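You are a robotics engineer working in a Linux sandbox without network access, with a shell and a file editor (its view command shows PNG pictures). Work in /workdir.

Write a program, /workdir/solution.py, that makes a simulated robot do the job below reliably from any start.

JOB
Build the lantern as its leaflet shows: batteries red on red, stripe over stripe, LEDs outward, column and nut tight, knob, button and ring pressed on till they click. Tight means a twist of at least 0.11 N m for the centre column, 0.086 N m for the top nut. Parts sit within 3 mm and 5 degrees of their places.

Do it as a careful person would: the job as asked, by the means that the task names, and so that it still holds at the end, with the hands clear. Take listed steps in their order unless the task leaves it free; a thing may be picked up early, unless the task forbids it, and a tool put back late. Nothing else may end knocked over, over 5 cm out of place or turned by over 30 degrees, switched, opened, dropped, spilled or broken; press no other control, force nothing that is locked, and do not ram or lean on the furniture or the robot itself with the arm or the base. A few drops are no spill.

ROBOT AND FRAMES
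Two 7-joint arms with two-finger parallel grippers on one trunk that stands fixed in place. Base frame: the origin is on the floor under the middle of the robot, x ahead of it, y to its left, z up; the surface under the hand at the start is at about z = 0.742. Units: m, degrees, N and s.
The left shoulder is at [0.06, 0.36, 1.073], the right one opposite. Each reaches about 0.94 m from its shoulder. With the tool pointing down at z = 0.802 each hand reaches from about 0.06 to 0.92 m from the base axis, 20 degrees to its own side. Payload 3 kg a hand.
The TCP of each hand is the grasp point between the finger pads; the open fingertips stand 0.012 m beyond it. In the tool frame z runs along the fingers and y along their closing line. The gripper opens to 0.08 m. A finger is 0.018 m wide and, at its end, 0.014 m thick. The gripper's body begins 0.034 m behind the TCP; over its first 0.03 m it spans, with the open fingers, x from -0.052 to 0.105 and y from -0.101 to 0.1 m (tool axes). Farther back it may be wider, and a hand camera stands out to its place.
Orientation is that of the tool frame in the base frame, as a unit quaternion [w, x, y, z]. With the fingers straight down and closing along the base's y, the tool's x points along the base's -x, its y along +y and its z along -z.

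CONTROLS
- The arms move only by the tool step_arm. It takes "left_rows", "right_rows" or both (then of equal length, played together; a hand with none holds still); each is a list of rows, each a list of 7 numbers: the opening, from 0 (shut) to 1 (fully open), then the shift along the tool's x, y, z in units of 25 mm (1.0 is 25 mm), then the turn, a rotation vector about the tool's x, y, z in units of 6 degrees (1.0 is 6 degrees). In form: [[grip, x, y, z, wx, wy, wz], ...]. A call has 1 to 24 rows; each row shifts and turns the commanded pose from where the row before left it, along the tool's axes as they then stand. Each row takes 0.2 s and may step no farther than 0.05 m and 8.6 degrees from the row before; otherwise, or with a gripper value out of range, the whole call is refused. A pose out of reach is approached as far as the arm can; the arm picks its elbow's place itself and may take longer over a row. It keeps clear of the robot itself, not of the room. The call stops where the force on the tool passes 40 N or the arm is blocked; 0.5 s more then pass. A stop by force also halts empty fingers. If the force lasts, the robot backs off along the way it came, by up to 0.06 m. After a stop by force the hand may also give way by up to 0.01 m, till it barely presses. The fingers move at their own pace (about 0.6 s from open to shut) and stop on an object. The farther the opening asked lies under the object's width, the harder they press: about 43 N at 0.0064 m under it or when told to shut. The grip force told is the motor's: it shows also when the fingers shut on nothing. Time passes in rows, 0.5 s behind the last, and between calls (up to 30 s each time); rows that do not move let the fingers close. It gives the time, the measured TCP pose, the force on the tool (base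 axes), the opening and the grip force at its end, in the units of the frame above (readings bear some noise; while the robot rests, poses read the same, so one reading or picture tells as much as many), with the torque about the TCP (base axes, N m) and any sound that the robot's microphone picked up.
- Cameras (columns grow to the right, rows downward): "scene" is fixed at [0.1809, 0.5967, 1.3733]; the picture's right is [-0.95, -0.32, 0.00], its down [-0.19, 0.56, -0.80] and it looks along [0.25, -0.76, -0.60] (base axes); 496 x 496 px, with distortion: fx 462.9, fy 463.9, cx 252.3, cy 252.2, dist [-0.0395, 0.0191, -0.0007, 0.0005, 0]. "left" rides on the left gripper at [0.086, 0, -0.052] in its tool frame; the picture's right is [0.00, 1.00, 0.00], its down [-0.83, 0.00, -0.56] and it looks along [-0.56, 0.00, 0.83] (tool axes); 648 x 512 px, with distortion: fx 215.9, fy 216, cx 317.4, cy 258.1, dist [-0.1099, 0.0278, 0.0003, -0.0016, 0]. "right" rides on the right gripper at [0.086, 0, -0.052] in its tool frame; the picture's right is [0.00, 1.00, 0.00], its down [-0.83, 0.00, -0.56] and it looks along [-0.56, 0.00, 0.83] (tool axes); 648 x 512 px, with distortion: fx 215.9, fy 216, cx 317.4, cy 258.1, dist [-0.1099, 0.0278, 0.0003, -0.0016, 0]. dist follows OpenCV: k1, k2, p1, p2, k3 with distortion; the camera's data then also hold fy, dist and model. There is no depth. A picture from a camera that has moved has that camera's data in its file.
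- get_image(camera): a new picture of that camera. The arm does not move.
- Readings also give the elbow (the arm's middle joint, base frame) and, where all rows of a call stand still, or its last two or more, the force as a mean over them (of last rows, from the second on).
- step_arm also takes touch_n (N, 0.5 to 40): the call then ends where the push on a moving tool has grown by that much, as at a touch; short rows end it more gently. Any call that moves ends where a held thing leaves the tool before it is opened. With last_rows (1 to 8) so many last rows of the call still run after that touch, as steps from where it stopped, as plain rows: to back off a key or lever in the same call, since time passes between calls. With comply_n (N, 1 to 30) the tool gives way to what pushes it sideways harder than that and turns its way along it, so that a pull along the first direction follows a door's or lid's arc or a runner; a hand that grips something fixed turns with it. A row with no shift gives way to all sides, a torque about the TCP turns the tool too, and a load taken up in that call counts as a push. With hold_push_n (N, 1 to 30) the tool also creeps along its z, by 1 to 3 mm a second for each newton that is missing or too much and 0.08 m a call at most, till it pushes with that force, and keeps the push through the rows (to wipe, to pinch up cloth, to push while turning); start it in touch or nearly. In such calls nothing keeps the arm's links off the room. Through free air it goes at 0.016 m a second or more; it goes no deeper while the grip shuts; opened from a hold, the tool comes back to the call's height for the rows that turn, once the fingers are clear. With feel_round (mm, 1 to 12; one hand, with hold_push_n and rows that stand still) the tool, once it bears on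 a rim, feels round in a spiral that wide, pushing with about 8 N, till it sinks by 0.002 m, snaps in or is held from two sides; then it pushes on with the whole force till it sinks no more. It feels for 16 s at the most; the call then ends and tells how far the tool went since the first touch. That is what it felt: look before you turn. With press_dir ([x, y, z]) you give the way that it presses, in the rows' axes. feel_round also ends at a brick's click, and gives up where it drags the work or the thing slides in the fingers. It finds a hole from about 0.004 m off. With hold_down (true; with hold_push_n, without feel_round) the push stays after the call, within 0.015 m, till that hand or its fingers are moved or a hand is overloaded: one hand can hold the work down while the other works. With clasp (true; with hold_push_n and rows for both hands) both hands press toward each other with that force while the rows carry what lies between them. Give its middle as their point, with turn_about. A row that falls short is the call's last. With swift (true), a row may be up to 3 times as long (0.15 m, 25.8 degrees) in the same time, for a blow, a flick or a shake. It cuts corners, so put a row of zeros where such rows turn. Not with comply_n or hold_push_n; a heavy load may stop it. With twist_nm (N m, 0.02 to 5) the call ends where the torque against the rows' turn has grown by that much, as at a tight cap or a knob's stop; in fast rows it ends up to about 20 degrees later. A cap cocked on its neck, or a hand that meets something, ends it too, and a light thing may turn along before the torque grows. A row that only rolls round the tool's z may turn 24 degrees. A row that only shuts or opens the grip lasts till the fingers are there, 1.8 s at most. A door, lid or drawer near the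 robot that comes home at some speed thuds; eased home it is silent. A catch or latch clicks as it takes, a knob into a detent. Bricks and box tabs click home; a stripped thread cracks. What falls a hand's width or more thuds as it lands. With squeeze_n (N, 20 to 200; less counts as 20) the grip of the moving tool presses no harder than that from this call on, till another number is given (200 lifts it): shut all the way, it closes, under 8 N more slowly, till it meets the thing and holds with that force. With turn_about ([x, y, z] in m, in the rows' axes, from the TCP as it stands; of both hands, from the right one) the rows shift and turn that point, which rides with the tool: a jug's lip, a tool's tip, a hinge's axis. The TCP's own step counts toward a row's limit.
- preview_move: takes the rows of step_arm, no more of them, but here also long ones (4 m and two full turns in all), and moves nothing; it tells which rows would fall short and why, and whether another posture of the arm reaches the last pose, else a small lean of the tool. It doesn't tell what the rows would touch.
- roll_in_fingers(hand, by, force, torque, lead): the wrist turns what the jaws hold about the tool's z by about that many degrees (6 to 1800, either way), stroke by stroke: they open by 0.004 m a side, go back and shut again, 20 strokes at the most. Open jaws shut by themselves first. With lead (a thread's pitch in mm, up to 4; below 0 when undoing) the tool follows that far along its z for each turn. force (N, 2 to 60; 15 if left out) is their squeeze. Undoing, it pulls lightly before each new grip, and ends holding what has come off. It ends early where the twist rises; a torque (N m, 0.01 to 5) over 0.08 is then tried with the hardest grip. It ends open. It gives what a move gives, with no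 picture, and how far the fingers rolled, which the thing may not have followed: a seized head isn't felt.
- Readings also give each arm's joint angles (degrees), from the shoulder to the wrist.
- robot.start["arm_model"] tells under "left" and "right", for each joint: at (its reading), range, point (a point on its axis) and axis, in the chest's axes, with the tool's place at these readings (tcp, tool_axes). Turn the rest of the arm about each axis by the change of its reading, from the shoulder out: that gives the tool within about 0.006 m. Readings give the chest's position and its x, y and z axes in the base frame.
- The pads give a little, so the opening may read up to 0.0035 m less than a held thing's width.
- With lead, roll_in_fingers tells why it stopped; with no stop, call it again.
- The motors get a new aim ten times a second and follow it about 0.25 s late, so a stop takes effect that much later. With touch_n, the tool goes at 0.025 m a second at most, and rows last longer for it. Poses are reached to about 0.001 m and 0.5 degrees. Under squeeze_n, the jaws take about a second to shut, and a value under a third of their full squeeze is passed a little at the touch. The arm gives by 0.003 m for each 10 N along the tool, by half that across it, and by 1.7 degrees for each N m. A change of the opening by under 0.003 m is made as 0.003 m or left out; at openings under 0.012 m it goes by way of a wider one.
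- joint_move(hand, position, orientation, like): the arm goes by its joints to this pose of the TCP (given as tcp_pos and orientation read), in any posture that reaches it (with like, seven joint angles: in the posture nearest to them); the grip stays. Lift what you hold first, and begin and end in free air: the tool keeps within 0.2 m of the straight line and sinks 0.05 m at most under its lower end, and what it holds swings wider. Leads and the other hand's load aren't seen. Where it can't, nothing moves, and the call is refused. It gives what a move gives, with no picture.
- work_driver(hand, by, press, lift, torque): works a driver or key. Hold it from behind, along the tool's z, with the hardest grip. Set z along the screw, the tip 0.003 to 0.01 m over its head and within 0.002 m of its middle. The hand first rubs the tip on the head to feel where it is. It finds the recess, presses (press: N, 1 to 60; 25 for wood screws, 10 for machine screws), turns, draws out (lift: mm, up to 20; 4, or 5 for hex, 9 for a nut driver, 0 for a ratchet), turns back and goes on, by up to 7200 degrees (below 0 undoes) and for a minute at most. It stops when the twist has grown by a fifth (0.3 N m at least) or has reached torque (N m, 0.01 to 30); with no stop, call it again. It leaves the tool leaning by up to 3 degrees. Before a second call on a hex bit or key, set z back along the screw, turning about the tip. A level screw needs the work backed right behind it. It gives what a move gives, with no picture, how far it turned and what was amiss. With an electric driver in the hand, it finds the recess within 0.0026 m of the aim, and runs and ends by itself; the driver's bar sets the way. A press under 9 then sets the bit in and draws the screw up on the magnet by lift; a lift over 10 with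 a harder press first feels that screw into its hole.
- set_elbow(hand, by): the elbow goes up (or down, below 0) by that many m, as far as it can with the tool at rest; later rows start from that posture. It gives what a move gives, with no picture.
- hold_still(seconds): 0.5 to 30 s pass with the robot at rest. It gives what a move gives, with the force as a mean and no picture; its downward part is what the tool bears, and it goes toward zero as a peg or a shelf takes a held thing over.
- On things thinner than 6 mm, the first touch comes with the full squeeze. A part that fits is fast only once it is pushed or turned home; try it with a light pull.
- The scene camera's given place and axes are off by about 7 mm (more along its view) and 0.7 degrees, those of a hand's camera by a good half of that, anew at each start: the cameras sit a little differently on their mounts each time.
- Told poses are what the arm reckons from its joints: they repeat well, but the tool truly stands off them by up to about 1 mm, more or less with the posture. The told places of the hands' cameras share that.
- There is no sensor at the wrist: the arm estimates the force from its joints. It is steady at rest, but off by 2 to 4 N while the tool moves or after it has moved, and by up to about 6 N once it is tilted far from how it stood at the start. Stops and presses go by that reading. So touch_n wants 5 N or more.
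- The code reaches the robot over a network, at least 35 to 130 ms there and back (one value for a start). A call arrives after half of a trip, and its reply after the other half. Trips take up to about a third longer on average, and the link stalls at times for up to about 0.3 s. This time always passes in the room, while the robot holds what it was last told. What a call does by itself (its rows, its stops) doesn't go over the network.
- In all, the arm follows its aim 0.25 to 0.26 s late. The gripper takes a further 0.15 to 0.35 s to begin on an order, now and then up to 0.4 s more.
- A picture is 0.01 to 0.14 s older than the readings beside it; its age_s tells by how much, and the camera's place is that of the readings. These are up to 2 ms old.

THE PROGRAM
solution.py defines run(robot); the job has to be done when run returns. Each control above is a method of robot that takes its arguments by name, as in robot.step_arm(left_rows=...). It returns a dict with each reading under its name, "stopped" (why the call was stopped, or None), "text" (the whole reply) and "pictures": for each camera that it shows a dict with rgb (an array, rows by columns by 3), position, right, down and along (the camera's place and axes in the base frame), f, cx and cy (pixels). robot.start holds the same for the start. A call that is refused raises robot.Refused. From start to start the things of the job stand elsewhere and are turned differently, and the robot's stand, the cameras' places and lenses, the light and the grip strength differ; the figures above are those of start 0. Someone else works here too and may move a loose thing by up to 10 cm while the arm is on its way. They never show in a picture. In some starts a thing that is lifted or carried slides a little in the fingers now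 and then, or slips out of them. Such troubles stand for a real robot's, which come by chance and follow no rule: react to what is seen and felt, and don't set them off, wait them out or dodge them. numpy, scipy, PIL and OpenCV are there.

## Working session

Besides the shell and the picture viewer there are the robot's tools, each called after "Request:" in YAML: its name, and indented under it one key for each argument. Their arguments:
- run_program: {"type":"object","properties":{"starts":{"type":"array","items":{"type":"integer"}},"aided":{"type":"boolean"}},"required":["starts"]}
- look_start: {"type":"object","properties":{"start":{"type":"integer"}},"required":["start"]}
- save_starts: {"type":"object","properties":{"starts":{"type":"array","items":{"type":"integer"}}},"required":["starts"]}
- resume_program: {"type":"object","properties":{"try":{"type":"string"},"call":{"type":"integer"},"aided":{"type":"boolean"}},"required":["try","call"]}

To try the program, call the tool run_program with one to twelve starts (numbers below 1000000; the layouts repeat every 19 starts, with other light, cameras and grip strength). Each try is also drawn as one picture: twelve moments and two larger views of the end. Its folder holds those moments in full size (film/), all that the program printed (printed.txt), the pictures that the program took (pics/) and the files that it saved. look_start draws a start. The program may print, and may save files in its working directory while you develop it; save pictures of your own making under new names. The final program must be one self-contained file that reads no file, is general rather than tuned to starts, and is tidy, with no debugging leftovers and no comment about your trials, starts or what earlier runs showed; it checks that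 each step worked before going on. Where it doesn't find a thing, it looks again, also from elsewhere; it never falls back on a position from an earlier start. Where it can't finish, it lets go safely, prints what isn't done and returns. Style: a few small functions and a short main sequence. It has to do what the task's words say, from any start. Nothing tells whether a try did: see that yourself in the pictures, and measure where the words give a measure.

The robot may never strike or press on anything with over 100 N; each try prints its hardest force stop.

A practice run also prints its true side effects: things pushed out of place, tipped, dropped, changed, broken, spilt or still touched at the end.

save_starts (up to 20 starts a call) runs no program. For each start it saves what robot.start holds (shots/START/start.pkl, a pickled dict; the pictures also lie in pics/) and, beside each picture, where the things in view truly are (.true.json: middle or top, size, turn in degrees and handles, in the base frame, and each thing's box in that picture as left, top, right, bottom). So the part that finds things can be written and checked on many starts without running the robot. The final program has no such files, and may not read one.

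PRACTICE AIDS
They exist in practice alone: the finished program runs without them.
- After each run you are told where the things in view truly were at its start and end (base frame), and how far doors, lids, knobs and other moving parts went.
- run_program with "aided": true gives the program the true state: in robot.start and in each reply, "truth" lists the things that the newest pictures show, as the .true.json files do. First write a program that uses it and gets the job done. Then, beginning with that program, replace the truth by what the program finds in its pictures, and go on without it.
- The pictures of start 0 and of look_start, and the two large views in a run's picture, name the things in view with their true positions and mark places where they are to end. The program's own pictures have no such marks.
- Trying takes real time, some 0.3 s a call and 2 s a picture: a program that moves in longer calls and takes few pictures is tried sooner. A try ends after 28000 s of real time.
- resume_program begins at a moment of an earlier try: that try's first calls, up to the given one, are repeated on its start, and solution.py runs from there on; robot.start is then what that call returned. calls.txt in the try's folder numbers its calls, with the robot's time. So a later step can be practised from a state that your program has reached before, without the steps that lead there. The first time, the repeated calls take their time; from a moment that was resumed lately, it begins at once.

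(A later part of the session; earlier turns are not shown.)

```bash
cd /workdir && sed -n 1560,1850p solution.py
```

```text
        taker.settle(goal, 0.0006)
        load = close_on(taker, name, second)
    giver.read(taker.reply)
    if load:
        giver.grip(giver.width + 0.012)
        bench.arm, bench.load = taker, load
    idle = helper.arm = bench.other(bench.arm)
    idle.move(backed(idle.pose, 0.03), backed(idle.pose, 0.12), step=0.015)
    helper.park()
    bench.arm.read(idle.reply)
    bench.check_load()
    if not load:
        set_down(bench)


def see_lantern(bench):
    """Corrects the lantern's pose by the uppermost of its large parts; False if that was far off."""
    arm, load, scene = bench.arm, bench.load, bench.scene
    top = next(name for name in ("hood", "deck", "base") if name in bench.built)
    covers = scene.covers(*list(bench.built)[:list(bench.built).index(top) + 1], load.name) + covers_of(load.name, arm.pose @ load.pose)
    pose, share = fit_standing([arm.look()], KINDS[top].looks, scene[top], covers, turn=0.001 if top == "hood" else 0.1)
    sure = share > 0.33 and norm((pose - scene[top])[:3, 3]) < 0.005
    if share <= 0.33:
        views, (x, y, z) = [], scene[top][:3, 3]
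        for turn in (-40, 40):
            bench.travel(pointing((x, y, LOOKOUT + 0.04), arm.chain.bearing(scene[top]) + turn) @ frame((-0.04, 0, 0)))
            views.append(arm.look())
        pose, score = search(KINDS[top], views, norm(GRID[..., :2] - (x, y)) < 0.13, [], z - TABLE)
        if score < KINDS[top].least:
            raise Trouble("the lantern is nowhere to be seen")
        pose = frame(pose[:3, 3], yaw_of(scene[top] if top == "hood" else pose))
    bench.set_lantern(pose @ inv(bench.built[top]))
    return sure


def feel_in(bench, goal, pecks):
    """Lowers the held part to the goal, or beside it by one peck after the other; tells if it got there."""
    arm, part = bench.arm, part_of(bench.load.name)
    up = part.rim + 10
    bench.move(raised(goal, part.over * MM), raised(goal, (up + 5) * MM))
    for peck in pecks:
        aim = moved(goal, apply(frame(yaw=heading(goal)), (*peck, 0)))
        arm.settle(raised(aim, up * MM))
        touched = arm.probe(raised(aim, (part.stop - 7) * MM), step=0.001 if part.rim < 30 else 0.002)
        bench.check_load()
        high = (arm.pose - aim)[2, 3] / MM
        if touched and high < part.stop + 3:
            return True
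        up = max(high, part.rim) + 3
        bench.move(raised(arm.pose, (up - high) * MM), step=0.01)
    return False


def lower(bench, place):
    """Lines the held part up over its place and lowers it; if it stays too high, it may have slid down in the fingers."""
    load = bench.load
    back = 0.065 if load.name in ("deck", "hood", "nut", "ring") else 0
    for pecks in (PECKS[:3], PECKS[:15], PECKS):
        for _ in range(2):
            bench.travel(raised(bench.scene["base"] @ place @ inv(load.pose), part_of(load.name).over * MM) @ frame((-back, 0, 0)))
            if see_lantern(bench):
                break
        if feel_in(bench, bench.scene["base"] @ place @ inv(load.pose), pecks):
            return
        slid = touch_table(bench, [frame((0, 0, TABLE)) @ inv(load.pose)])
        load.pose = moved(load.pose, (0, 0, slid * (abs(slid) > 0.001)))
    let_go(bench, bench.arm.pose @ load.pose)
    raise Lost(load.name, "does not go in")


def clear_for(bench, tool, opening, loose):
    """Moves the loose thing that is nearest to the hand at that pose; False if it cannot be moved."""
    points = hand_points(round(opening, 3))
    return shift(bench, min(loose, key=lambda name: clearance(tool, points, solids_of(name, bench.scene[name]), 0.1)))


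def free_up(bench, name, targets, snug):
    """Moves a part that is hard to get at, or a loose thing that stands in its way; False if nothing can be moved."""
    scene, racked = bench.scene, rack_of(name) and name not in bench.fallen
    loose = [other for other in LOOSE if other not in (name, *bench.built)]
    (put, *_), (could, k, grip) = (max((option for arm in bench.arms for option in placings(bench, arm, name, targets, without)),
                                       key=lambda option: option[0]) for without in (snug, [*snug, *loose]))
    if put < 0.25 < could and clear_for(bench, targets[k] @ grip.pose, grip.opening, loose):
        return True
    if not racked and shift(bench, name):
        return True
    plan = plan_direct(bench, name, targets, snug, loose) if racked else plan_shift(bench, name, loose)
    if plan.worth > 0.25 and loose and clear_for(bench, scene[name] @ plan.spin @ plan.grip.pose, plan.grip.opening, loose):
        return True
    near = norm((scene[name] - scene["base"])[:2, 3]) < 0.14
    pushed = [name] * (not racked) + ["base"] * int(near)
    return any(push(bench, thing) for thing in pushed[::-1 if bench.pushes % 3 == 2 else 1])


def fetch(bench, kind, targets, snug, enough):
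    """Gets a part of a kind into a hand and returns the number of its target; None if something had to be moved first."""
    names = [name for name in bench.scene if family(name) == kind and name not in bench.built]
    plan = best(plan_direct(bench, name, targets, snug) for name in names)
    if plan.worth < enough and part_of(kind).passing:
        plan = best([plan] + [plan_passing(bench, name, targets, snug) for name in names])
    if plan.worth < enough and any(free_up(bench, name, targets, snug) for name in names):
        return None
    if plan.worth < 0:
        raise Trouble(f"no hand can get at the {kind}")
    take(bench, plan)
    if plan.second:
        hand_over(bench, plan.second)
    return plan.target


def bring(bench, kind, places, snug=()):
    """Fetches a part and lowers it into one of its places; the hand still holds it, unless it fell right into place."""
    for attempt in range(16):
        try:
            targets = [raised(bench.scene["base"] @ place, part_of(kind).stop * MM) for place in places]
            k = fetch(bench, kind, targets, snug, 0.25 if attempt < 5 else 0.05)
            if k is not None:
                lower(bench, places[k])
                bench.built[bench.load.name] = places[k]
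                return bench.load.name
        except Lost as lost:
            seat = bench.scene["base"] @ places[0]
            bench.look_for(lost.name, *lost.likely or [bench.scene[lost.name]], *[seat] * (family(lost.name) == kind))
            offset = inv(seat) @ bench.scene[lost.name]
            if kind in ("retainer", "globe") and norm(offset[:3, 3]) < 0.003 and tilt_of(offset) < 5:
                bench.built[kind] = places[0]
                return kind
    raise Trouble(f"the {kind} could not be brought")


# ---------------------------------------------------------------- the steps of the leaflet

COLUMN_TIP, NUT_TOP = TABLE + 0.183, TABLE + 0.1707


def seat(x, y, z, turns=(0,), about=0):
    """The poses that a part may take in the lantern's frame; sizes in mm."""
    return [frame(yaw=about) @ frame((x * MM, y * MM, z * MM), turn) for turn in turns]


def leave(bench):
    if bench.load:
        let_go(bench, bench.scene["base"] @ bench.built[bench.load.name])


def make_room(bench, name):
    """Moves the base to where both arms reach it well and there is room all round, or a later part away from it."""
    scene = bench.scene
    for _ in range(4):
        if name == "base":
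            fine = norm(next(free_spots(bench, name, bench.arm)) - scene[name][:3, 3]) < 0.05
        else:
            earlier = [other for other in scene if family(other) in PARTS]
            fine = any(handiness(bench, arm, name, scene[name], next_grips(name, scene[name]), earlier) > 0.3 for arm in bench.arms)
        try:
            if fine or not shift(bench, name):
                return
        except Lost as lost:
            bench.look_for(name, *lost.likely)


def put(bench, kind, places, snug=()):
    bring(bench, kind, places, snug)
    leave(bench)


def press(bench, name, top):
    """Presses on a part with the shut fingertips, ever harder, till it clicks."""
    arm = bench.arm
    goal = pointing(raised(top, FINGERTIPS)[:3, 3], heading(arm.pose))
    arm.opening = 0
    bench.move(raised(goal, 0.03))
    arm.grip(0)
    arm.settle(raised(goal, 0.006))
    touched = arm.probe(raised(goal, -0.008), step=0.001)
    for force in (15, 22, 30, 39):
        if not touched or "snap" in arm.heard:
            break
        if force <= 30:
            arm.follow([arm.pose] * 6, hold_push_n=force)
        else:
            arm.probe(raised(arm.pose, -0.016), force, 0.001)
    bench.move(raised(arm.pose, 0.04), step=0.005)
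    if "snap" not in arm.heard:
        raise Trouble(f"the {name} does not click")


def press_on(bench, name, places):
    for arm in bench.arms:
        arm.heard = ""
    put(bench, name, places, ["deck"])
    press(bench, name, raised(bench.scene[name], kind_of(name).corners[:, 2].max() + 0.0012))


def run_down(bench, name):
    """Rolls a threaded part in the fingers till it meets its seat."""
    arm = bench.arm
    for _ in range(12):
        reply = arm.read(bench.robot.roll_in_fingers(hand=arm.side, by=1800, force=15, torque=0.05, lead=1.25))
        arm.opening = arm.width
        if reply["stopped"]:
            return
    raise Trouble(f"the {name} does not come to its seat")


def tighten(bench, name, push):
    """Turns a seated part on till the twist is well over what is asked, pressing the lantern to the table."""
    arm, stops = bench.arm, 0
    for _ in range(5):
        arm.grip(0, squeeze_n=200)
        arm.follow([arm.pose] * 4, hold_push_n=push)
        start = arm.pose
        stopped = not arm.follow([start @ frame(yaw=2 * k) for k in range(1, 24)], hold_push_n=push, twist_nm=0.2)
        stops += stopped and "torque" in arm.reply["stopped"]
        if stops == 2:
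            return
    raise Trouble(f"the {name} does not get tight")


def screw_on(bench, name, places):
    """Runs the column or the nut down its thread, feels whether it is home, and tightens it."""
    bring(bench, name, places)
    arm, load, bench.load = bench.arm, bench.load, None
    axis, slid = pointing(arm.pose[:3, 3], heading(arm.pose)), load.pose[2, 3] - part_of(name).placing[0].pose[2, 3]
    if slid > 0.002:
        arm.grip(load.width + 0.008)
        arm.settle(raised(axis, -slid))
    for _ in range(4):
        run_down(bench, name)
        axis = pointing(arm.pose[:3, 3], heading(axis))
        if name == "column":
            arm.grip(0.024)
            arm.settle(axis)
            arm.probe(raised(axis, -0.03), step=0.001)
            high = arm.pose[2, 3] - PALM - COLUMN_TIP
        else:
            arm.grip(0.04)
            bench.move(raised(axis, 0.016))
            arm.grip(0.016)
            arm.probe(axis, step=0.001)
            high = arm.pose[2, 3] - FINGERTIPS - NUT_TOP
            bench.move(raised(arm.pose, 0.003))
            arm.grip(0.04)
            arm.settle(raised(axis, NUT_TOP + 0.0043 + high - axis[2, 3]))
        if high < 0.0015:
            break
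        arm.settle(axis)
    else:
        raise Trouble(f"the {name} sticks on its thread")
    tighten(bench, name, 14 if name == "column" else 12)
    bench.load = load
    bench.set_lantern(frame((*arm.pose[:2, 3], TABLE), yaw_of(bench.scene["base"])))
    leave(bench)
    see_turn(bench, 0.001)


STEPS = [
    *[(make_room, name) for name in ("base", "hood", "nut", "ring")],
    *[(put, "battery", seat(0, y, 5), ["base"]) for y in (19.3, -19.3)],
    (put, "deck", seat(0, 0, 10), ["base"]),
    (press_on, "button", seat(0, 40, 46, ALONG)),
    (press_on, "knob", seat(0, -40, 46, ALONG)),
    *[(put, "board", seat(-15, 0, 50, about=turn), list(RACKS["board rack"])) for turn in (0, 90, 180, 270)],
    (screw_on, "column", seat(0, 0, 7, ROUND)),
    (put, "retainer", seat(0, 0, 114, ROUND), ["column"]),
    (put, "globe", seat(0, 0, 46, ROUND), ["column", "retainer"]),
    *[(put, "rod", seat(31, 31, 46, range(15, 76, 10), about=turn)) for turn in (0, 90, 180, 270)],
    (put, "hood", seat(0, 0, 131, ROUND)),
    (screw_on, "nut", seat(0, 0, 159, ROUND)),
    (press_on, "ring", seat(0, 0, 174.5, ACROSS)),
]


# ---------------------------------------------------------------- the job

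def run(robot):
    bench, steps = Bench(robot), list(STEPS)
    try:
        bench.survey()
        while steps:
            step, *details = steps[0]
            step(bench, *details)
            steps.pop(0)
    except (Trouble, robot.Refused) as trouble:
        print(f"Stopped, because {trouble}. Not done:", ", ".join(step[1] for step in steps))
    for tidy in [set_down] * bool(bench.load) + [Bench.park]:
        with contextlib.suppress(Trouble, robot.Refused):
            tidy(bench)
```

Request:
run_program:
  starts: [95,96,97,98,99,100,101,102,103,104]

```text
start 95: the program ran to its end; ended at 1511 s after 584 calls; force stops 0; side effects: none; picture: runs/047_start95/film.png
truly, at the start (base frame, m): lantern base middle [0.55, -0.152, 0.752], turned 22.0 degrees; battery middle [0.348, -0.056, 0.759], turned -165.0 degrees; battery middle [0.427, -0.167, 0.759], turned -133.0 degrees; lantern deck middle [0.337, 0.119, 0.768], turned 37.0 degrees; led board middle [0.591, 0.168, 0.783], turned -90.0 degrees; led board middle [0.589, 0.126, 0.783], turned -90.0 degrees; led board middle [0.589, 0.084, 0.783], turned -90.0 degrees; led board middle [0.589, 0.042, 0.783], turned -90.0 degrees; guard rod middle [0.615, -0.31, 0.794], turned -90.0 degrees; guard rod middle [0.615, -0.352, 0.794], turned -90.0 degrees; guard rod middle [0.615, -0.394, 0.794], turned -90.0 degrees; guard rod middle [0.615, -0.436, 0.794], turned -90.0 degrees; board retainer middle [0.349, -0.345, 0.749], turned 29.0 degrees; clear globe middle [0.532, -0.536, 0.788], turned 29.0 degrees; lantern hood middle [0.501, -0.361, 0.756], turned -159.0 degrees; dimmer knob middle [0.49, 0.056, 0.749], turned -153.0 degrees
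truly, at the end (base frame, m): lantern base middle [0.461, -0.061, 0.752], turned 21.0 degrees; lantern deck middle [0.461, -0.061, 0.778], turned 21.0 degrees; led board middle [0.455, -0.047, 0.827], turned -159.0 degrees; guard rod middle [0.421, -0.043, 0.834], turned -9.0 degrees; guard rod middle [0.479, -0.021, 0.834], turned 66.0 degrees; clear globe middle [0.461, -0.061, 0.834], turned 81.0 degrees; lantern hood middle [0.462, -0.061, 0.887], turned -126.0 degrees; dimmer knob middle [0.476, -0.098, 0.795], turned 109.0 degrees; switch button middle [0.447, -0.024, 0.795], turned 2.0 degrees; centre column middle [0.461, -0.061, 0.837], turned -68.0 degrees; top nut middle [0.461, -0.061, 0.907], turned -157.0 degrees; hanging ring middle [0.461, -0.061, 0.94], turned 21.0 degrees

start 96: the program ran to its end; ended at 1583 s after 572 calls; force stops 0; side effects: none; picture: runs/047_start96/film.png
truly, at the start (base frame, m): lantern base middle [0.658, 0.023, 0.752], turned -101.0 degrees; battery middle [0.507, 0.183, 0.759], turned -114.0 degrees; battery middle [0.533, 0.0, 0.759], turned -86.0 degrees; lantern deck middle [0.782, 0.249, 0.768], turned -69.0 degrees; led board middle [0.691, 0.318, 0.783], turned -90.0 degrees; led board middle [0.689, 0.276, 0.783], turned -90.0 degrees; led board middle [0.689, 0.234, 0.783], turned -90.0 degrees; led board middle [0.689, 0.192, 0.783], turned -90.0 degrees; guard rod middle [0.715, -0.16, 0.794], turned -90.0 degrees; guard rod middle [0.715, -0.202, 0.794], turned -90.0 degrees; guard rod middle [0.715, -0.244, 0.794], turned -90.0 degrees; guard rod middle [0.715, -0.286, 0.794], turned -90.0 degrees; board retainer middle [0.598, -0.129, 0.749], turned 92.0 degrees;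 clear globe middle [0.518, -0.262, 0.788], turned 2.0 degrees; lantern hood middle [0.633, -0.259, 0.756], turned 89.0 degrees; dimmer knob middle [0.443, 0.107, 0.749], turned 150.0 degrees
truly, at the end (base frame, m): lantern base middle [0.661, 0.021, 0.752], turned -116.0 degrees; lantern deck middle [0.661, 0.021, 0.778], turned -116.0 degrees; led board middle [0.65, 0.027, 0.827], turned -116.0 degrees; led board middle [0.667, 0.033, 0.827], turned 154.0 degrees; guard rod middle [0.703, 0.036, 0.834], turned -161.0 degrees; guard rod middle [0.647, 0.063, 0.834], turned -71.0 degrees; guard rod middle [0.62, 0.007, 0.834], turned 109.0 degrees; clear globe middle [0.662, 0.021, 0.834], turned -77.0 degrees; lantern hood middle [0.661, 0.022, 0.887], turned 107.0 degrees; dimmer knob middle [0.626, 0.039, 0.795], turned 79.0 degrees; switch button middle [0.697, 0.004, 0.795], turned -39.0 degrees; centre column middle [0.661, 0.021, 0.837], turned -93.0 degrees; top nut middle [0.661, 0.021, 0.907], turned -117.0 degrees; hanging ring middle [0.661, 0.021, 0.94], turned -115.0 degrees

start 97: the program ran to its end; ended at 1357 s after 495 calls; force stops 0; side effects: none; picture: runs/047_start97/film.png
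truly, at the start (base frame, m): lantern base middle [0.542, 0.048, 0.752], turned -174.0 degrees; battery middle [0.373, 0.167, 0.759], turned 58.0 degrees; battery middle [0.657, 0.281, 0.759], turned -91.0 degrees; lantern deck middle [0.475, 0.336, 0.768], turned 22.0 degrees; led board middle [0.591, 0.368, 0.783], turned -90.0 degrees; led board middle [0.589, 0.326, 0.783], turned -90.0 degrees; led board middle [0.589, 0.284, 0.783], turned -90.0 degrees; led board middle [0.589, 0.242, 0.783], turned -90.0 degrees; guard rod middle [0.615, -0.11, 0.794], turned -90.0 degrees; guard rod middle [0.615, -0.152, 0.794], turned -90.0 degrees; guard rod middle [0.615, -0.194, 0.794], turned -90.0 degrees; guard rod middle [0.615, -0.236, 0.794], turned -90.0 degrees; board retainer middle [0.568, 0.185, 0.749], turned -175.0 degrees; clear globe middle [0.385, -0.036, 0.788], turned -101.0 degrees; lantern hood middle [0.391, -0.298, 0.756], turned 105.0 degrees; dimmer knob middle [0.688, 0.35, 0.749], turned 12.0 degrees
truly, at the end (base frame, m): lantern base middle [0.545, 0.05, 0.752], turned 177.0 degrees; lantern deck middle [0.545, 0.05, 0.778], turned 177.0 degrees; led board middle [0.53, 0.051, 0.827], turned -93.0 degrees; led board middle [0.546, 0.065, 0.827], turned 177.0 degrees; guard rod middle [0.512, 0.021, 0.834], turned -138.0 degrees; guard rod middle [0.577, 0.079, 0.834], turned -138.0 degrees; guard rod middle [0.516, 0.083, 0.834], turned 27.0 degrees; board retainer middle [0.545, 0.05, 0.863], turned -119.0 degrees; clear globe middle [0.545, 0.05, 0.834], turned -87.0 degrees; lantern hood middle [0.545, 0.05, 0.887], turned 129.0 degrees; dimmer knob middle [0.547, 0.09, 0.795], turned 69.0 degrees; switch button middle [0.543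, 0.01, 0.795], turned 113.0 degrees; centre column middle [0.545, 0.05, 0.837], turned -101.0 degrees; top nut middle [0.545, 0.05, 0.907], turned -52.0 degrees; hanging ring middle [0.545, 0.05, 0.94], turned -4.0 degrees

start 98: the program ran to its end; ended at 1605 s after 592 calls; force stops 0; side effects: none; picture: runs/047_start98/film.png
truly, at the start (base frame, m): lantern base middle [0.537, -0.002, 0.752], turned -94.0 degrees; battery middle [0.6, 0.294, 0.759], turned -109.0 degrees; battery middle [0.394, 0.366, 0.759], turned -92.0 degrees; lantern deck middle [0.403, 0.192, 0.768], turned 103.0 degrees; led board middle [0.541, 0.368, 0.783], turned -90.0 degrees; led board middle [0.539, 0.326, 0.783], turned -90.0 degrees; led board middle [0.539, 0.284, 0.783], turned -90.0 degrees; led board middle [0.539, 0.242, 0.783], turned -90.0 degrees; guard rod middle [0.565, -0.11, 0.794], turned -90.0 degrees; guard rod middle [0.565, -0.152, 0.794], turned -90.0 degrees; guard rod middle [0.565, -0.194, 0.794], turned -90.0 degrees; guard rod middle [0.565, -0.236, 0.794], turned -90.0 degrees; board retainer middle [0.455, -0.24, 0.749], turned -167.0 degrees; clear globe middle [0.478, -0.136, 0.788], turned 70.0 degrees; lantern hood middle [0.306, -0.376, 0.756], turned 146.0 degrees; dimmer knob middle [0.293, -0.139, 0.749], turned 123.0 degrees
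truly, at the end (base frame, m): lantern base middle [0.461, 0.071, 0.752], turned -124.0 degrees; lantern deck middle [0.461, 0.071, 0.778], turned -124.0 degrees; led board middle [0.45, 0.079, 0.827], turned -124.0 degrees; guard rod middle [0.504, 0.08, 0.834], turned -34.0 degrees; guard rod middle [0.469, 0.029, 0.834], turned -79.0 degrees; guard rod middle [0.452, 0.114, 0.834], turned -79.0 degrees; guard rod middle [0.418, 0.063, 0.834], turned 86.0 degrees; board retainer middle [0.461, 0.072, 0.863], turned -136.0 degrees; clear globe middle [0.461, 0.072, 0.834], turned 80.0 degrees; lantern hood middle [0.462, 0.072, 0.887], turned 64.0 degrees; dimmer knob middle [0.427, 0.094, 0.795], turned 150.0 degrees; switch button middle [0.494, 0.049, 0.795], turned -129.0 degrees; centre column middle [0.461, 0.071, 0.837], turned -72.0 degrees; top nut middle [0.461, 0.071, 0.907], turned -156.0 degrees; hanging ring middle [0.461, 0.071, 0.94], turned 57.0 degrees

start 99: the program ran to its end; ended at 1652 s after 671 calls; force stops 0; side effects: none; picture: runs/047_start99/film.png
truly, at the start (base frame, m): lantern base middle [0.608, -0.123, 0.752], turned -2.0 degrees; battery middle [0.437, -0.282, 0.759], turned 40.0 degrees; battery middle [0.533, 0.234, 0.759], turned 112.0 degrees; lantern deck middle [0.415, 0.088, 0.768], turned -37.0 degrees; led board middle [0.591, 0.218, 0.783], turned -90.0 degrees; led board middle [0.589, 0.176, 0.783], turned -90.0 degrees; led board middle [0.589, 0.134, 0.783], turned -90.0 degrees; led board middle [0.589, 0.092, 0.783], turned -90.0 degrees; guard rod middle [0.615, -0.26, 0.794], turned -90.0 degrees; guard rod middle [0.615, -0.302, 0.794], turned -90.0 degrees; guard rod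 middle [0.615, -0.344, 0.794], turned -90.0 degrees; guard rod middle [0.615, -0.386, 0.794], turned -90.0 degrees; board retainer middle [0.509, -0.209, 0.749], turned 6.0 degrees; clear globe middle [0.347, -0.197, 0.788], turned 22.0 degrees; lantern hood middle [0.507, -0.543, 0.756], turned 102.0 degrees; dimmer knob middle [0.498, -0.278, 0.749], turned 103.0 degrees
truly, at the end (base frame, m): lantern base middle [0.515, -0.092, 0.752], turned -7.0 degrees; lantern deck middle [0.515, -0.092, 0.778], turned -7.0 degrees; lantern hood middle [0.514, -0.092, 0.887], turned 143.0 degrees; dimmer knob middle [0.51, -0.132, 0.795], turned 140.0 degrees; centre column middle [0.515, -0.092, 0.837], turned -76.0 degrees; top nut middle [0.515, -0.092, 0.907], turned -75.0 degrees; hanging ring middle [0.515, -0.092, 0.94], turned -8.0 degrees

start 100: the program ran to its end; ended at 1409 s after 549 calls; force stops 0; side effects: none; picture: runs/047_start100/film.png
truly, at the start (base frame, m): lantern base middle [0.572, -0.14, 0.752], turned 79.0 degrees; battery middle [0.487, 0.314, 0.759], turned -52.0 degrees; battery middle [0.66, -0.028, 0.759], turned 9.0 degrees; lantern deck middle [0.533, 0.166, 0.768], turned -168.0 degrees; led board middle [0.641, 0.318, 0.783], turned -90.0 degrees; led board middle [0.639, 0.276, 0.783], turned -90.0 degrees; led board middle [0.639, 0.234, 0.783], turned -90.0 degrees; led board middle [0.639, 0.192, 0.783], turned -90.0 degrees; guard rod middle [0.665, -0.16, 0.794], turned -90.0 degrees; guard rod middle [0.665, -0.202, 0.794], turned -90.0 degrees; guard rod middle [0.665, -0.244, 0.794], turned -90.0 degrees; guard rod middle [0.665, -0.286, 0.794], turned -90.0 degrees; board retainer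 middle [0.583, -0.326, 0.749], turned -125.0 degrees; clear globe middle [0.56, 0.016, 0.788], turned -141.0 degrees; lantern hood middle [0.452, -0.355, 0.756], turned 115.0 degrees; dimmer knob middle [0.456, 0.046, 0.749], turned -85.0 degrees
truly, at the end (base frame, m): lantern base middle [0.47, -0.14, 0.752], turned 88.0 degrees; lantern deck middle [0.471, -0.14, 0.778], turned 88.0 degrees; led board middle [0.486, -0.141, 0.827], turned 88.0 degrees; led board middle [0.458, -0.14, 0.827], turned -92.0 degrees; led board middle [0.471, -0.125, 0.827], turned 178.0 degrees; guard rod middle [0.441, -0.108, 0.834], turned -48.0 degrees; guard rod middle [0.439, -0.17, 0.834], turned 43.0 degrees; guard rod middle [0.502, -0.111, 0.834], turned -48.0 degrees; board retainer middle [0.47, -0.141, 0.863], turned -129.0 degrees; clear globe middle [0.471, -0.14, 0.834], turned -158.0 degrees; lantern hood middle [0.47, -0.141, 0.887], turned 141.0 degrees; dimmer knob middle [0.511, -0.142, 0.795], turned -103.0 degrees; switch button middle [0.431, -0.139, 0.795], turned 52.0 degrees; centre column middle [0.47, -0.14, 0.837], turned -73.0 degrees; top nut middle [0.47, -0.14, 0.907], turned -68.0 degrees; hanging ring middle [0.47, -0.14, 0.94], turned -92.0 degrees

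start 101: the program ran to its end; ended at 1775 s after 677 calls; force stops 0; side effects: none; picture: runs/047_start101/film.png
truly, at the start (base frame, m): lantern base middle [0.568, 0.074, 0.752], turned 123.0 degrees; battery middle [0.319, 0.088, 0.759], turned -118.0 degrees; battery middle [0.442, 0.045, 0.759], turned 8.0 degrees; lantern deck middle [0.343, 0.33, 0.768], turned -24.0 degrees; led board middle [0.541, 0.368, 0.783], turned -90.0 degrees; led board middle [0.539, 0.326, 0.783], turned -90.0 degrees; led board middle [0.539, 0.284, 0.783], turned -90.0 degrees; led board middle [0.539, 0.242, 0.783], turned -90.0 degrees; guard rod middle [0.565, -0.11, 0.794], turned -90.0 degrees; guard rod middle [0.565, -0.152, 0.794], turned -90.0 degrees; guard rod middle [0.565, -0.194, 0.794], turned -90.0 degrees; guard rod middle [0.565, -0.236, 0.794], turned -90.0 degrees; board retainer middle [0.496, -0.054, 0.749], turned 85.0 degrees; clear globe middle [0.392, -0.16, 0.788], turned -157.0 degrees; lantern hood middle [0.339, -0.334, 0.756], turned 37.0 degrees; dimmer knob middle [0.436, 0.097, 0.749], turned 47.0 degrees
truly, at the end (base frame, m): lantern base middle [0.369, -0.039, 0.752], turned 58.0 degrees; lantern deck middle [0.368, -0.039, 0.778], turned 58.0 degrees; led board middle [0.376, -0.026, 0.827], turned 148.0 degrees; led board middle [0.356, -0.031, 0.827], turned -122.0 degrees; guard rod middle [0.358, 0.004, 0.834], turned -77.0 degrees; guard rod middle [0.326, -0.049, 0.834], turned 175.0 degrees; guard rod middle [0.378, -0.081, 0.834], turned -78.0 degrees; guard rod middle [0.411, -0.029, 0.834], turned -32.0 degrees; board retainer middle [0.368, -0.039, 0.863], turned 81.0 degrees; clear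 globe middle [0.368, -0.038, 0.834], turned -173.0 degrees; lantern hood middle [0.368, -0.039, 0.887], turned 17.0 degrees; dimmer knob middle [0.403, -0.06, 0.795], turned 91.0 degrees; switch button middle [0.334, -0.018, 0.795], turned 144.0 degrees; centre column middle [0.369, -0.039, 0.837], turned -70.0 degrees; top nut middle [0.369, -0.039, 0.907], turned 124.0 degrees; hanging ring middle [0.369, -0.039, 0.94], turned 59.0 degrees

start 102: the program ran to its end; ended at 1584 s after 574 calls; force stops 0; side effects: none; picture: runs/047_start102/film.png
truly, at the start (base frame, m): lantern base middle [0.482, -0.254, 0.752], turned 3.0 degrees; battery middle [0.624, -0.018, 0.759], turned -82.0 degrees; battery middle [0.703, 0.173, 0.759], turned -28.0 degrees; lantern deck middle [0.489, -0.002, 0.768], turned -63.0 degrees; led board middle [0.591, 0.168, 0.783], turned -90.0 degrees; led board middle [0.589, 0.126, 0.783], turned -90.0 degrees; led board middle [0.589, 0.084, 0.783], turned -90.0 degrees; led board middle [0.589, 0.042, 0.783], turned -90.0 degrees; guard rod middle [0.615, -0.31, 0.794], turned -90.0 degrees; guard rod middle [0.615, -0.352, 0.794], turned -90.0 degrees; guard rod middle [0.615, -0.394, 0.794], turned -90.0 degrees; guard rod middle [0.615, -0.436, 0.794], turned -90.0 degrees; board retainer middle [0.364, -0.51, 0.749], turned -101.0 degrees; clear globe middle [0.717, -0.551, 0.788], turned 79.0 degrees; lantern hood middle [0.5, -0.482, 0.756], turned 111.0 degrees; dimmer knob middle [0.345, 0.119, 0.749], turned 142.0 degrees
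truly, at the end (base frame, m): lantern base middle [0.431, -0.151, 0.752], turned -6.0 degrees; lantern deck middle [0.43, -0.151, 0.778], turned -6.0 degrees; led board middle [0.431, -0.138, 0.827], turned 174.0 degrees; led board middle [0.415, -0.149, 0.827], turned -96.0 degrees; guard rod middle [0.403, -0.117, 0.834], turned -51.0 degrees; guard rod middle [0.396, -0.178, 0.834], turned -156.0 degrees; guard rod middle [0.464, -0.123, 0.834], turned 39.0 degrees; clear globe middle [0.43, -0.15, 0.834], turned 118.0 degrees; lantern hood middle [0.43, -0.151, 0.887], turned 147.0 degrees; dimmer knob middle [0.426, -0.191, 0.795], turned 166.0 degrees; switch button middle [0.435, -0.111, 0.795], turned -133.0 degrees; centre column middle [0.431, -0.151, 0.837], turned -60.0 degrees; top nut middle [0.431, -0.151, 0.907], turned 20.0 degrees; hanging ring middle [0.431, -0.151, 0.94], turned 174.0 degrees

start 103: the program ran to its end; ended at 1649 s after 628 calls; force stops 0; side effects: none; picture: runs/047_start103/film.png
truly, at the start (base frame, m): lantern base middle [0.421, -0.291, 0.752], turned -173.0 degrees; battery middle [0.581, 0.196, 0.759], turned -86.0 degrees; battery middle [0.597, -0.089, 0.759], turned 43.0 degrees; lantern deck middle [0.425, 0.178, 0.768], turned 161.0 degrees; led board middle [0.541, 0.168, 0.783], turned -90.0 degrees; led board middle [0.539, 0.126, 0.783], turned -90.0 degrees; led board middle [0.539, 0.084, 0.783], turned -90.0 degrees; led board middle [0.539, 0.042, 0.783], turned -90.0 degrees; guard rod middle [0.565, -0.31, 0.794], turned -90.0 degrees; guard rod middle [0.565, -0.352, 0.794], turned -90.0 degrees; guard rod middle [0.565, -0.394, 0.794], turned -90.0 degrees; guard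 rod middle [0.565, -0.436, 0.794], turned -90.0 degrees; board retainer middle [0.301, -0.329, 0.749], turned -176.0 degrees; clear globe middle [0.419, -0.443, 0.788], turned -66.0 degrees; lantern hood middle [0.294, -0.455, 0.756], turned 104.0 degrees; dimmer knob middle [0.463, 0.058, 0.749], turned -23.0 degrees
truly, at the end (base frame, m): lantern base middle [0.368, -0.072, 0.752], turned 178.0 degrees; lantern deck middle [0.368, -0.072, 0.778], turned 178.0 degrees; led board middle [0.383, -0.072, 0.827], turned 88.0 degrees; led board middle [0.355, -0.071, 0.827], turned -92.0 degrees; led board middle [0.369, -0.059, 0.827], turned 178.0 degrees; guard rod middle [0.338, -0.04, 0.834], turned 43.0 degrees; guard rod middle [0.4, -0.042, 0.834], turned 43.0 degrees; guard rod middle [0.336, -0.102, 0.834], turned -137.0 degrees; board retainer middle [0.368, -0.072, 0.863], turned -164.0 degrees; clear globe middle [0.368, -0.072, 0.834], turned -8.0 degrees; lantern hood middle [0.368, -0.072, 0.887], turned 120.0 degrees; dimmer knob middle [0.37, -0.032, 0.795], turned -115.0 degrees; switch button middle [0.367, -0.112, 0.795], turned -28.0 degrees; centre column middle [0.368, -0.072, 0.837], turned -38.0 degrees; top nut middle [0.368, -0.072, 0.907], turned -150.0 degrees; hanging ring middle [0.368, -0.072, 0.94], turned -2.0 degrees

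start 104: the program ran to its end; ended at 1620 s after 589 calls; force stops 0; side effects: none; picture: runs/047_start104/film.png
truly, at the start (base frame, m): lantern base middle [0.608, -0.043, 0.752], turned -124.0 degrees; battery middle [0.427, 0.146, 0.759], turned 112.0 degrees; battery middle [0.692, 0.321, 0.759], turned 127.0 degrees; lantern deck middle [0.542, 0.314, 0.768], turned -85.0 degrees; led board middle [0.641, 0.318, 0.783], turned -90.0 degrees; led board middle [0.639, 0.276, 0.783], turned -90.0 degrees; led board middle [0.639, 0.234, 0.783], turned -90.0 degrees; led board middle [0.639, 0.192, 0.783], turned -90.0 degrees; guard rod middle [0.665, -0.16, 0.794], turned -90.0 degrees; guard rod middle [0.665, -0.202, 0.794], turned -90.0 degrees; guard rod middle [0.665, -0.244, 0.794], turned -90.0 degrees; guard rod middle [0.665, -0.286, 0.794], turned -90.0 degrees; board retainer middle [0.405, -0.38, 0.749], turned -22.0 degrees; clear globe middle [0.758, -0.375, 0.788], turned -141.0 degrees; lantern hood middle [0.53, -0.299, 0.756], turned -60.0 degrees; dimmer knob middle [0.701, -0.214, 0.749], turned -146.0 degrees
truly, at the end (base frame, m): lantern base middle [0.53, 0.0, 0.752], turned -127.0 degrees; lantern deck middle [0.53, 0.0, 0.778], turned -127.0 degrees; led board middle [0.538, 0.01, 0.827], turned 143.0 degrees; led board middle [0.518, 0.009, 0.827], turned -127.0 degrees; guard rod middle [0.573, 0.006, 0.834], turned -172.0 degrees; guard rod middle [0.524, 0.043, 0.834], turned -82.0 degrees; guard rod middle [0.487, -0.006, 0.834], turned 97.0 degrees; clear globe middle [0.53, 0.0, 0.834], turned -106.0 degrees; lantern hood middle [0.53, 0.0, 0.887], turned -38.0 degrees; dimmer knob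 middle [0.498, 0.024, 0.795], turned -123.0 degrees; switch button middle [0.562, -0.024, 0.795], turned 44.0 degrees; centre column middle [0.53, 0.0, 0.837], turned -56.0 degrees; top nut middle [0.53, 0.0, 0.907], turned -174.0 degrees; hanging ring middle [0.53, 0.0, 0.94], turned -128.0 degrees
```

```bash
cd /workdir && for d in runs/047_start*; do echo "== $d: $(ls $d | tr '\n' ' ')"; cat $d/printed.txt | head -5; done; cat chk.py; ls runs/047_start95/film | head -30; head -c 1500 runs/047_start95/calls.txt
```

```text
== runs/047_start100: calls.txt film film.png pics printed.txt solution.py 
== runs/047_start101: calls.txt film film.png pics printed.txt solution.py 
== runs/047_start102: calls.txt film film.png pics printed.txt solution.py 
== runs/047_start103: calls.txt film film.png pics printed.txt solution.py 
== runs/047_start104: calls.txt film film.png pics printed.txt solution.py 
== runs/047_start95: calls.txt film film.png pics printed.txt solution.py 
== runs/047_start96: calls.txt film film.png pics printed.txt solution.py 
== runs/047_start97: calls.txt film film.png pics printed.txt solution.py 
== runs/047_start98: calls.txt film film.png pics printed.txt solution.py 
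== runs/047_start99: calls.txt film film.png pics printed.txt solution.py 
"""worst true offsets of the built parts in the lantern's frame, over all pictures after their step"""
from dev import *
P={'battery':('battery 2',[(0,19.3,5,0),(0,-19.3,5,0)]),'lantern deck':('deck',[(0,0,10,0)]),'switch button':('button',[(0,40,46,None)]),'dimmer knob':('knob',[(0,-40,46,None)]),
'led board':('board 4',[(-15,0,50,-90),(0,-15,50,0),(15,0,50,90),(0,15,50,180)]),'centre column':('column',[(0,0,7,None)]),'board retainer':('retainer',[(0,0,114,None)]),'clear globe':('globe',[(0,0,46,None)]),
'guard rod':('rod 4',[(x,y,46,None) for x,y in SOCKETS]),'lantern hood':('hood 2',[(0,0,131,None)]),'top nut':('nut 2',[(0,0,159,None)]),'hanging ring':('ring 2',[(0,0,174.5,None)])}
for d in sorted(glob.glob(f'runs/{sys.argv[1]}*')):
    r=d.split('/')[-1]; L=readlog(r); S={x['label']:n for k,n,x in notes(r) if k=='state'}; line=''
    for name,(label,places) in P.items():
        if label not in S: line+=f' {name}:not done'; break
        E=[]
        for n,kw,x in L[S[label]:]:
            T=x.get('truth',[]) if n=='get_image' else []; b=[t for t in T if t['name']=='lantern base']
            for t in T:
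                if b and t['name']==name:
                    p=apply(inv(frame((*b[0]['centre'][:2],TABLE),b[0]['yaw'])),[*t['centre'][:2],t['foot_top_z'][0]])*1000
                    k=int(np.argmin([norm(p[:2]-q[:2]) for q in places])); q=places[k]
                    E.append((k,norm(p[:2]-q[:2]),p[2]-q[2],t['tilt'],0 if q[3] is None else wrap(t['yaw']-b[0]['yaw']-q[3])))
        if not E: line+=f' {name}:unseen'; continue
        E=np.array(E); m=np.abs(E).max(0)
        if m[1]>2.7 or m[2]>1.6 or m[3]>2 or m[4]>3 or len(set(E[:,0]))<len(places): line+=f' {name}: seen {len(set(E[:,0]))} xy {m[1]:.1f} z {m[2]:.1f} tilt {m[3]:.0f} yaw {m[4]:.0f};'
    print(r,line or 'ok')
00_0s.png
01_48s.png
02_85s.png
03_130s.png
04_188s.png
05_269s.png
06_420s.png
07_634s.png
08_876s.png
09_1027s.png
10_1256s.png
11_1511s.png
1 1.2 s step_arm
2 3.2 s joint_move
3 4.4 s step_arm
4 6.2 s joint_move
5 9.6 s step_arm
6 9.7 s get_image
7 12.4 s step_arm
8 12.5 s get_image
9 15.8 s step_arm
10 15.8 s get_image
11 17.9 s joint_move
12 20.8 s step_arm
13 20.9 s get_image
14 23.1 s step_arm
15 23.2 s get_image
16 25.9 s step_arm
17 26.0 s get_image
18 28.6 s joint_move
19 47.6 s step_arm
20 50.0 s step_arm
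21 50.1 s get_image
22 51.5 s step_arm
23 53.9 s step_arm
24 55.1 s step_arm
25 56.3 s step_arm
26 57.5 s step_arm
27 59.8 s step_arm
28 61.0 s step_arm
29 62.0 s step_arm
30 64.2 s step_arm
31 67.1 s step_arm
32 68.8 s step_arm
33 74.2 s step_arm
34 75.7 s step_arm
35 77.6 s step_arm
36 79.8 s step_arm
37 81.0 s step_arm
38 81.1 s get_image
39 82.5 s step_arm
40 84.9 s step_arm
41 86.1 s step_arm
42 87.8 s step_arm
43 90.0 s step_arm
44 95.4 s step_arm
45 96.8 s step_arm
46 98.2 s set_elbow
47 99.4 s step_arm
48 99.5 s get_image
49 100.9 s step_arm
50 102.1 s step_arm
51 103.3 s step_arm
52 104.5 s step_arm
53 105.7 s step_arm
54 111.2 s step_arm
55 112.4 s step_arm
56 114.4 s step_arm
57 121.6 s step_arm
58 124.4 s step_arm
59 125.8 s step_arm
60 125.9 s get_image
61 127.3 s step_arm
62 129.7 s step_arm
63 130.9 s step_arm
64 132.3 s step_arm
65 134.4 s step_arm
66 137.8 s step_arm
67 139.2 s step_arm
68 144.4 s step_arm
69 145.6 s step_arm
70 147.8 s step_arm
71 150.4 s step_arm
72 151.6 s step_arm
73 153.7 s joint_move
74 159.1 s step_arm
75 161.5 s step_arm
76 161.5 s get_image
77 163.0 s step_arm
7
```

View /workdir/runs/047_start99/film.png

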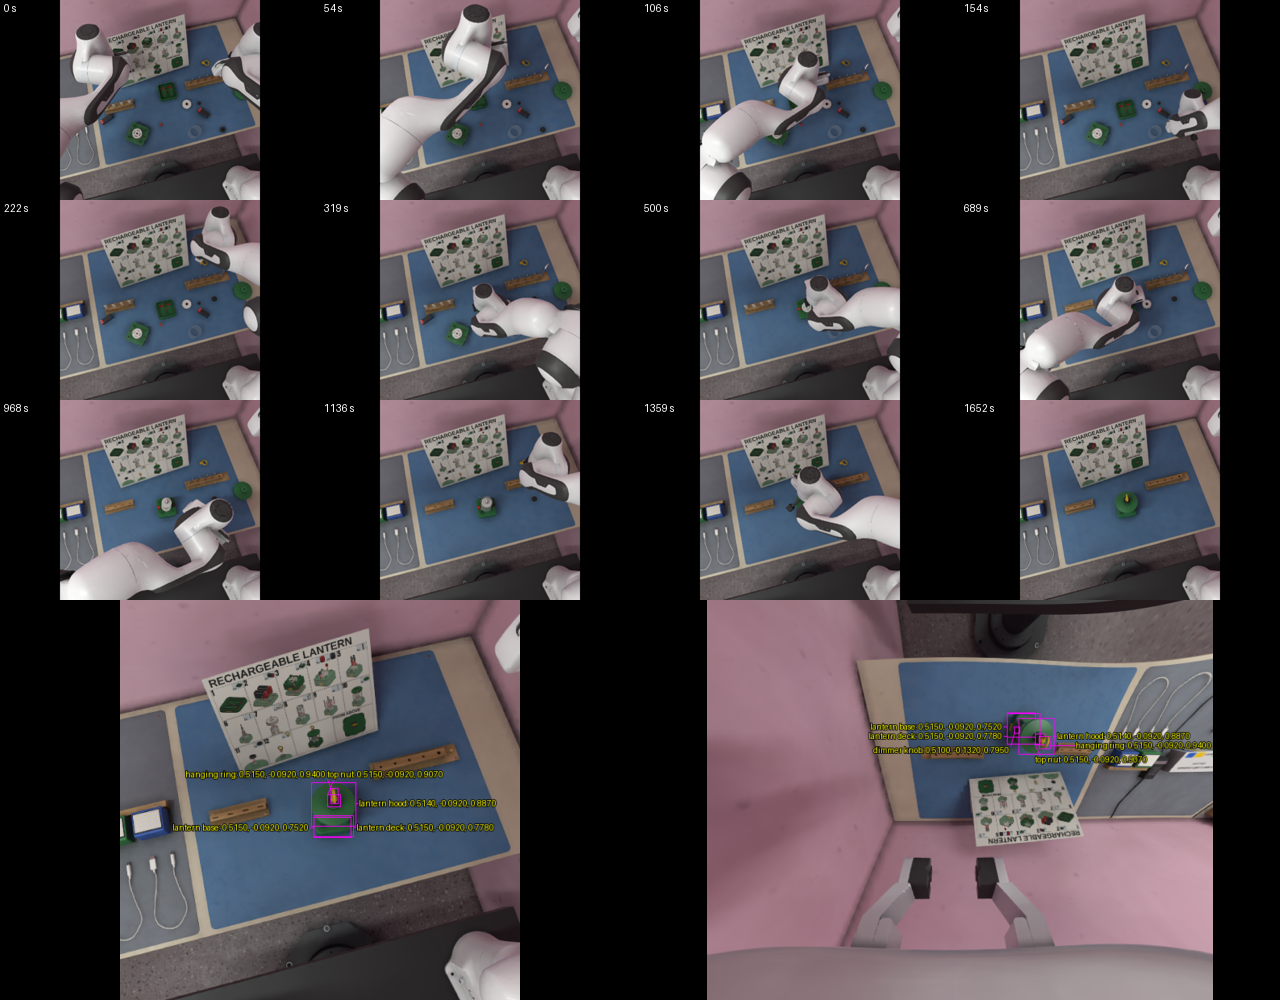

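```bash
cd /workdir && for d in runs/047_start*; do echo "$d printed: $(wc -c < $d/printed.txt) bytes; pics $(ls $d/pics/*.png | wc -l); $(cmp $d/solution.py solution.py && echo same); roll calls $(grep -c roll_in $d/calls.txt)"; done; ls runs/047_start95/pics | head -20; cat runs/047_start95/pics/$(ls runs/047_start95/pics | grep json | sed -n 12p); cat dev.py | head -60; cat mont.py
```

```text
runs/047_start100 printed: 0 bytes; pics 52; same; roll calls 6
runs/047_start101 printed: 0 bytes; pics 64; same; roll calls 8
runs/047_start102 printed: 0 bytes; pics 55; same; roll calls 7
runs/047_start103 printed: 0 bytes; pics 53; same; roll calls 7
runs/047_start104 printed: 0 bytes; pics 55; same; roll calls 7
runs/047_start95 printed: 0 bytes; pics 59; same; roll calls 6
runs/047_start96 printed: 0 bytes; pics 59; same; roll calls 7
runs/047_start97 printed: 0 bytes; pics 49; same; roll calls 7
runs/047_start98 printed: 0 bytes; pics 57; same; roll calls 7
runs/047_start99 printed: 0 bytes; pics 59; same; roll calls 7
000_left.json
000_left.png
000_right.json
000_right.png
000_scene.json
000_scene.png
007_left.json
007_left.png
010_left.json
010_left.png
012_left.json
012_left.png
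016_right.json
016_right.png
019_right.json
019_right.png
021_right.json
021_right.png
027_left.json
027_left.png
{"position": [0.4944, -0.1169, 0.8785], "right": [-0.8595, -0.5112, 0.0028], "down": [-0.4217, 0.7121, 0.5613], "along": [-0.2888, 0.4813, -0.8275], "f": 215.9, "cx": 317.4, "cy": 258.1, "fy": 216.0, "dist": [-0.1099, 0.0278, 0.0003, -0.0016, 0], "model": "radial", "age_s": 0.027}import glob, json, pickle, sys
from PIL import Image
for _f in sorted(glob.glob('/workdir/src/[a-y]_*.py')):
    exec(compile(open(_f).read(), _f, 'exec'))
from mont import mont, pics
from cam import load
np.set_printoptions(precision=2,suppress=True,linewidth=170)
def draw(view, pieces, to_cam, half=110, s=4, centre=None):
    allp=np.vstack([p for p,_ in pieces])
    uv=view.pixels(apply(to_cam,allp)); c=(uv.min(0)+uv.max(0))/2 if centre is None else np.array(centre)
    M=np.array([[s,0,s*(half-c[0])],[0,s,s*(half-c[1])]],float)
    im=cv2.warpAffine(np.ascontiguousarray(view.image[...,:3]),M,(int(2*half*s),int(2*half*s)),flags=cv2.INTER_CUBIC)
    im=np.clip((np.clip(im,0,255)/230.)**0.7*255,0,255).astype('uint8')
    for corners,col in pieces:
        p,uv,n=outline(view,corners,to_cam)
        for a in uv@M[:,:2].T+M[:,2]:
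            if np.all(abs(a)<5000): cv2.circle(im,tuple(int(round(v)) for v in a),1,(255,0,255),-1)
    return im
def readlog(run):
    f=open(glob.glob(f'/workdir/runs/{run}*/log.pkl')[0],'rb'); L=[]
    while True:
        try: L.append(pickle.load(f))
        except EOFError: return L
def pose_of(rep,side):
    w,x,y,z=rep[side+'_orientation']; T=frame(rep[side+'_tcp_pos']); T[:3,:3]=Rotation.from_quat([x,y,z,w]).as_matrix(); return T
def views_of(run):
    L=readlog(run); out=[]; I=[i for i,l in enumerate(L) if l[0]=='get_image']
    M={}
    for f,n in zip(pics(run)[-len(I):],I):
        _,side=f.split('/')[-1][:-4].split('_')
        if side=='scene': continue
        k=n-1
        while side+'_tcp_pos' not in L[k][2]: k-=1
        v=View(load(f),pose_of(L[k][2],side),L[k][2][side+'_gripper_width'],CAMERA); v.side=side; v.n=n; v.file=f
        out.append(v)
    for name,n,d in notes(run):
        if name=='mounts':
            for v in out: v.mount=d[v.side]
    return L,out
def vec(T): return np.r_[T[:3,3]*1000,Rotation.from_matrix(T[:3,:3]).as_rotvec(degrees=True)]
def notes(run):
    out=[]
    for g in glob.glob(f'/workdir/runs/{run}*/notes.pkl')[:1]:
        f=open(g,'rb')
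        while True:
            try: out.append(pickle.load(f))
            except EOFError: break
    return out
def log(*a): print(*a)
def bench_of(run, label=None):
    S=[d for k,n,d in notes(run) if k=='state' and label in (None,d['label'])][-1]
    class R: start={**readlog('011')[0][2], **S['start']}
    B=Bench(R); B.scene.update(S['scene']); B.built=S['built']; B.fallen=S.get('fallen',set()); B.arm=B.arms[S['arm']]
    return B
def top_view(B, out='tmp/m.png', tools=(), s=1.3):
    im=np.full((int(900*s),int(600*s),3),255,'uint8')
    f=lambda p:(np.c_[(p[:,0]-0.25)*1000,(0.35-p[:,1])*1000]*s).round().astype(np.int32)
    for n,p in B.scene.items():
        if n=='mat': cv2.polylines(im,[f(apply(p,block(666,830,0)))],True,(0,0,255)); continue
        for c in covers_of(n,p) or [apply(p,kind_of(n).corners)]: cv2.polylines(im,[cv2.convexHull(f(c))],True,(0,0,0))
import sys,glob,numpy as np,cv2
from PIL import Image
def mont(fs,out,cols=3,crop=None,s=1,gamma=0.75):
    ims=[]
    for f in fs:
        a=np.array(Image.open(f).convert('RGB')) if isinstance(f,str) else f
        if crop: a=a[crop[1]:crop[3],crop[0]:crop[2]]
        a=np.clip((a/220.)**gamma*255,0,255).astype('uint8')
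        if s!=1: a=cv2.resize(a,None,fx=s,fy=s,interpolation=cv2.INTER_CUBIC)
        a=np.ascontiguousarray(a)
        if isinstance(f,str): cv2.putText(a,f.split('/')[-1][:-4],(3,14),0,0.5,(255,255,0),1)
        ims.append(a)
    h=max(a.shape[0] for a in ims); w=max(a.shape[1] for a in ims)
    rows=(len(ims)+cols-1)//cols
    W=np.zeros((rows*h,cols*w,3),'uint8')
    for i,a in enumerate(ims): W[i//cols*h:i//cols*h+a.shape[0],i%cols*w:i%cols*w+a.shape[1]]=a
    Image.fromarray(W).save(out)
def pics(run): return [f for f in sorted(glob.glob(f'runs/{run}*/pics/*.png'),key=lambda f:int(f.split('/')[-1].split('_')[0])) if not f.split('/')[-1].startswith('000')]
```

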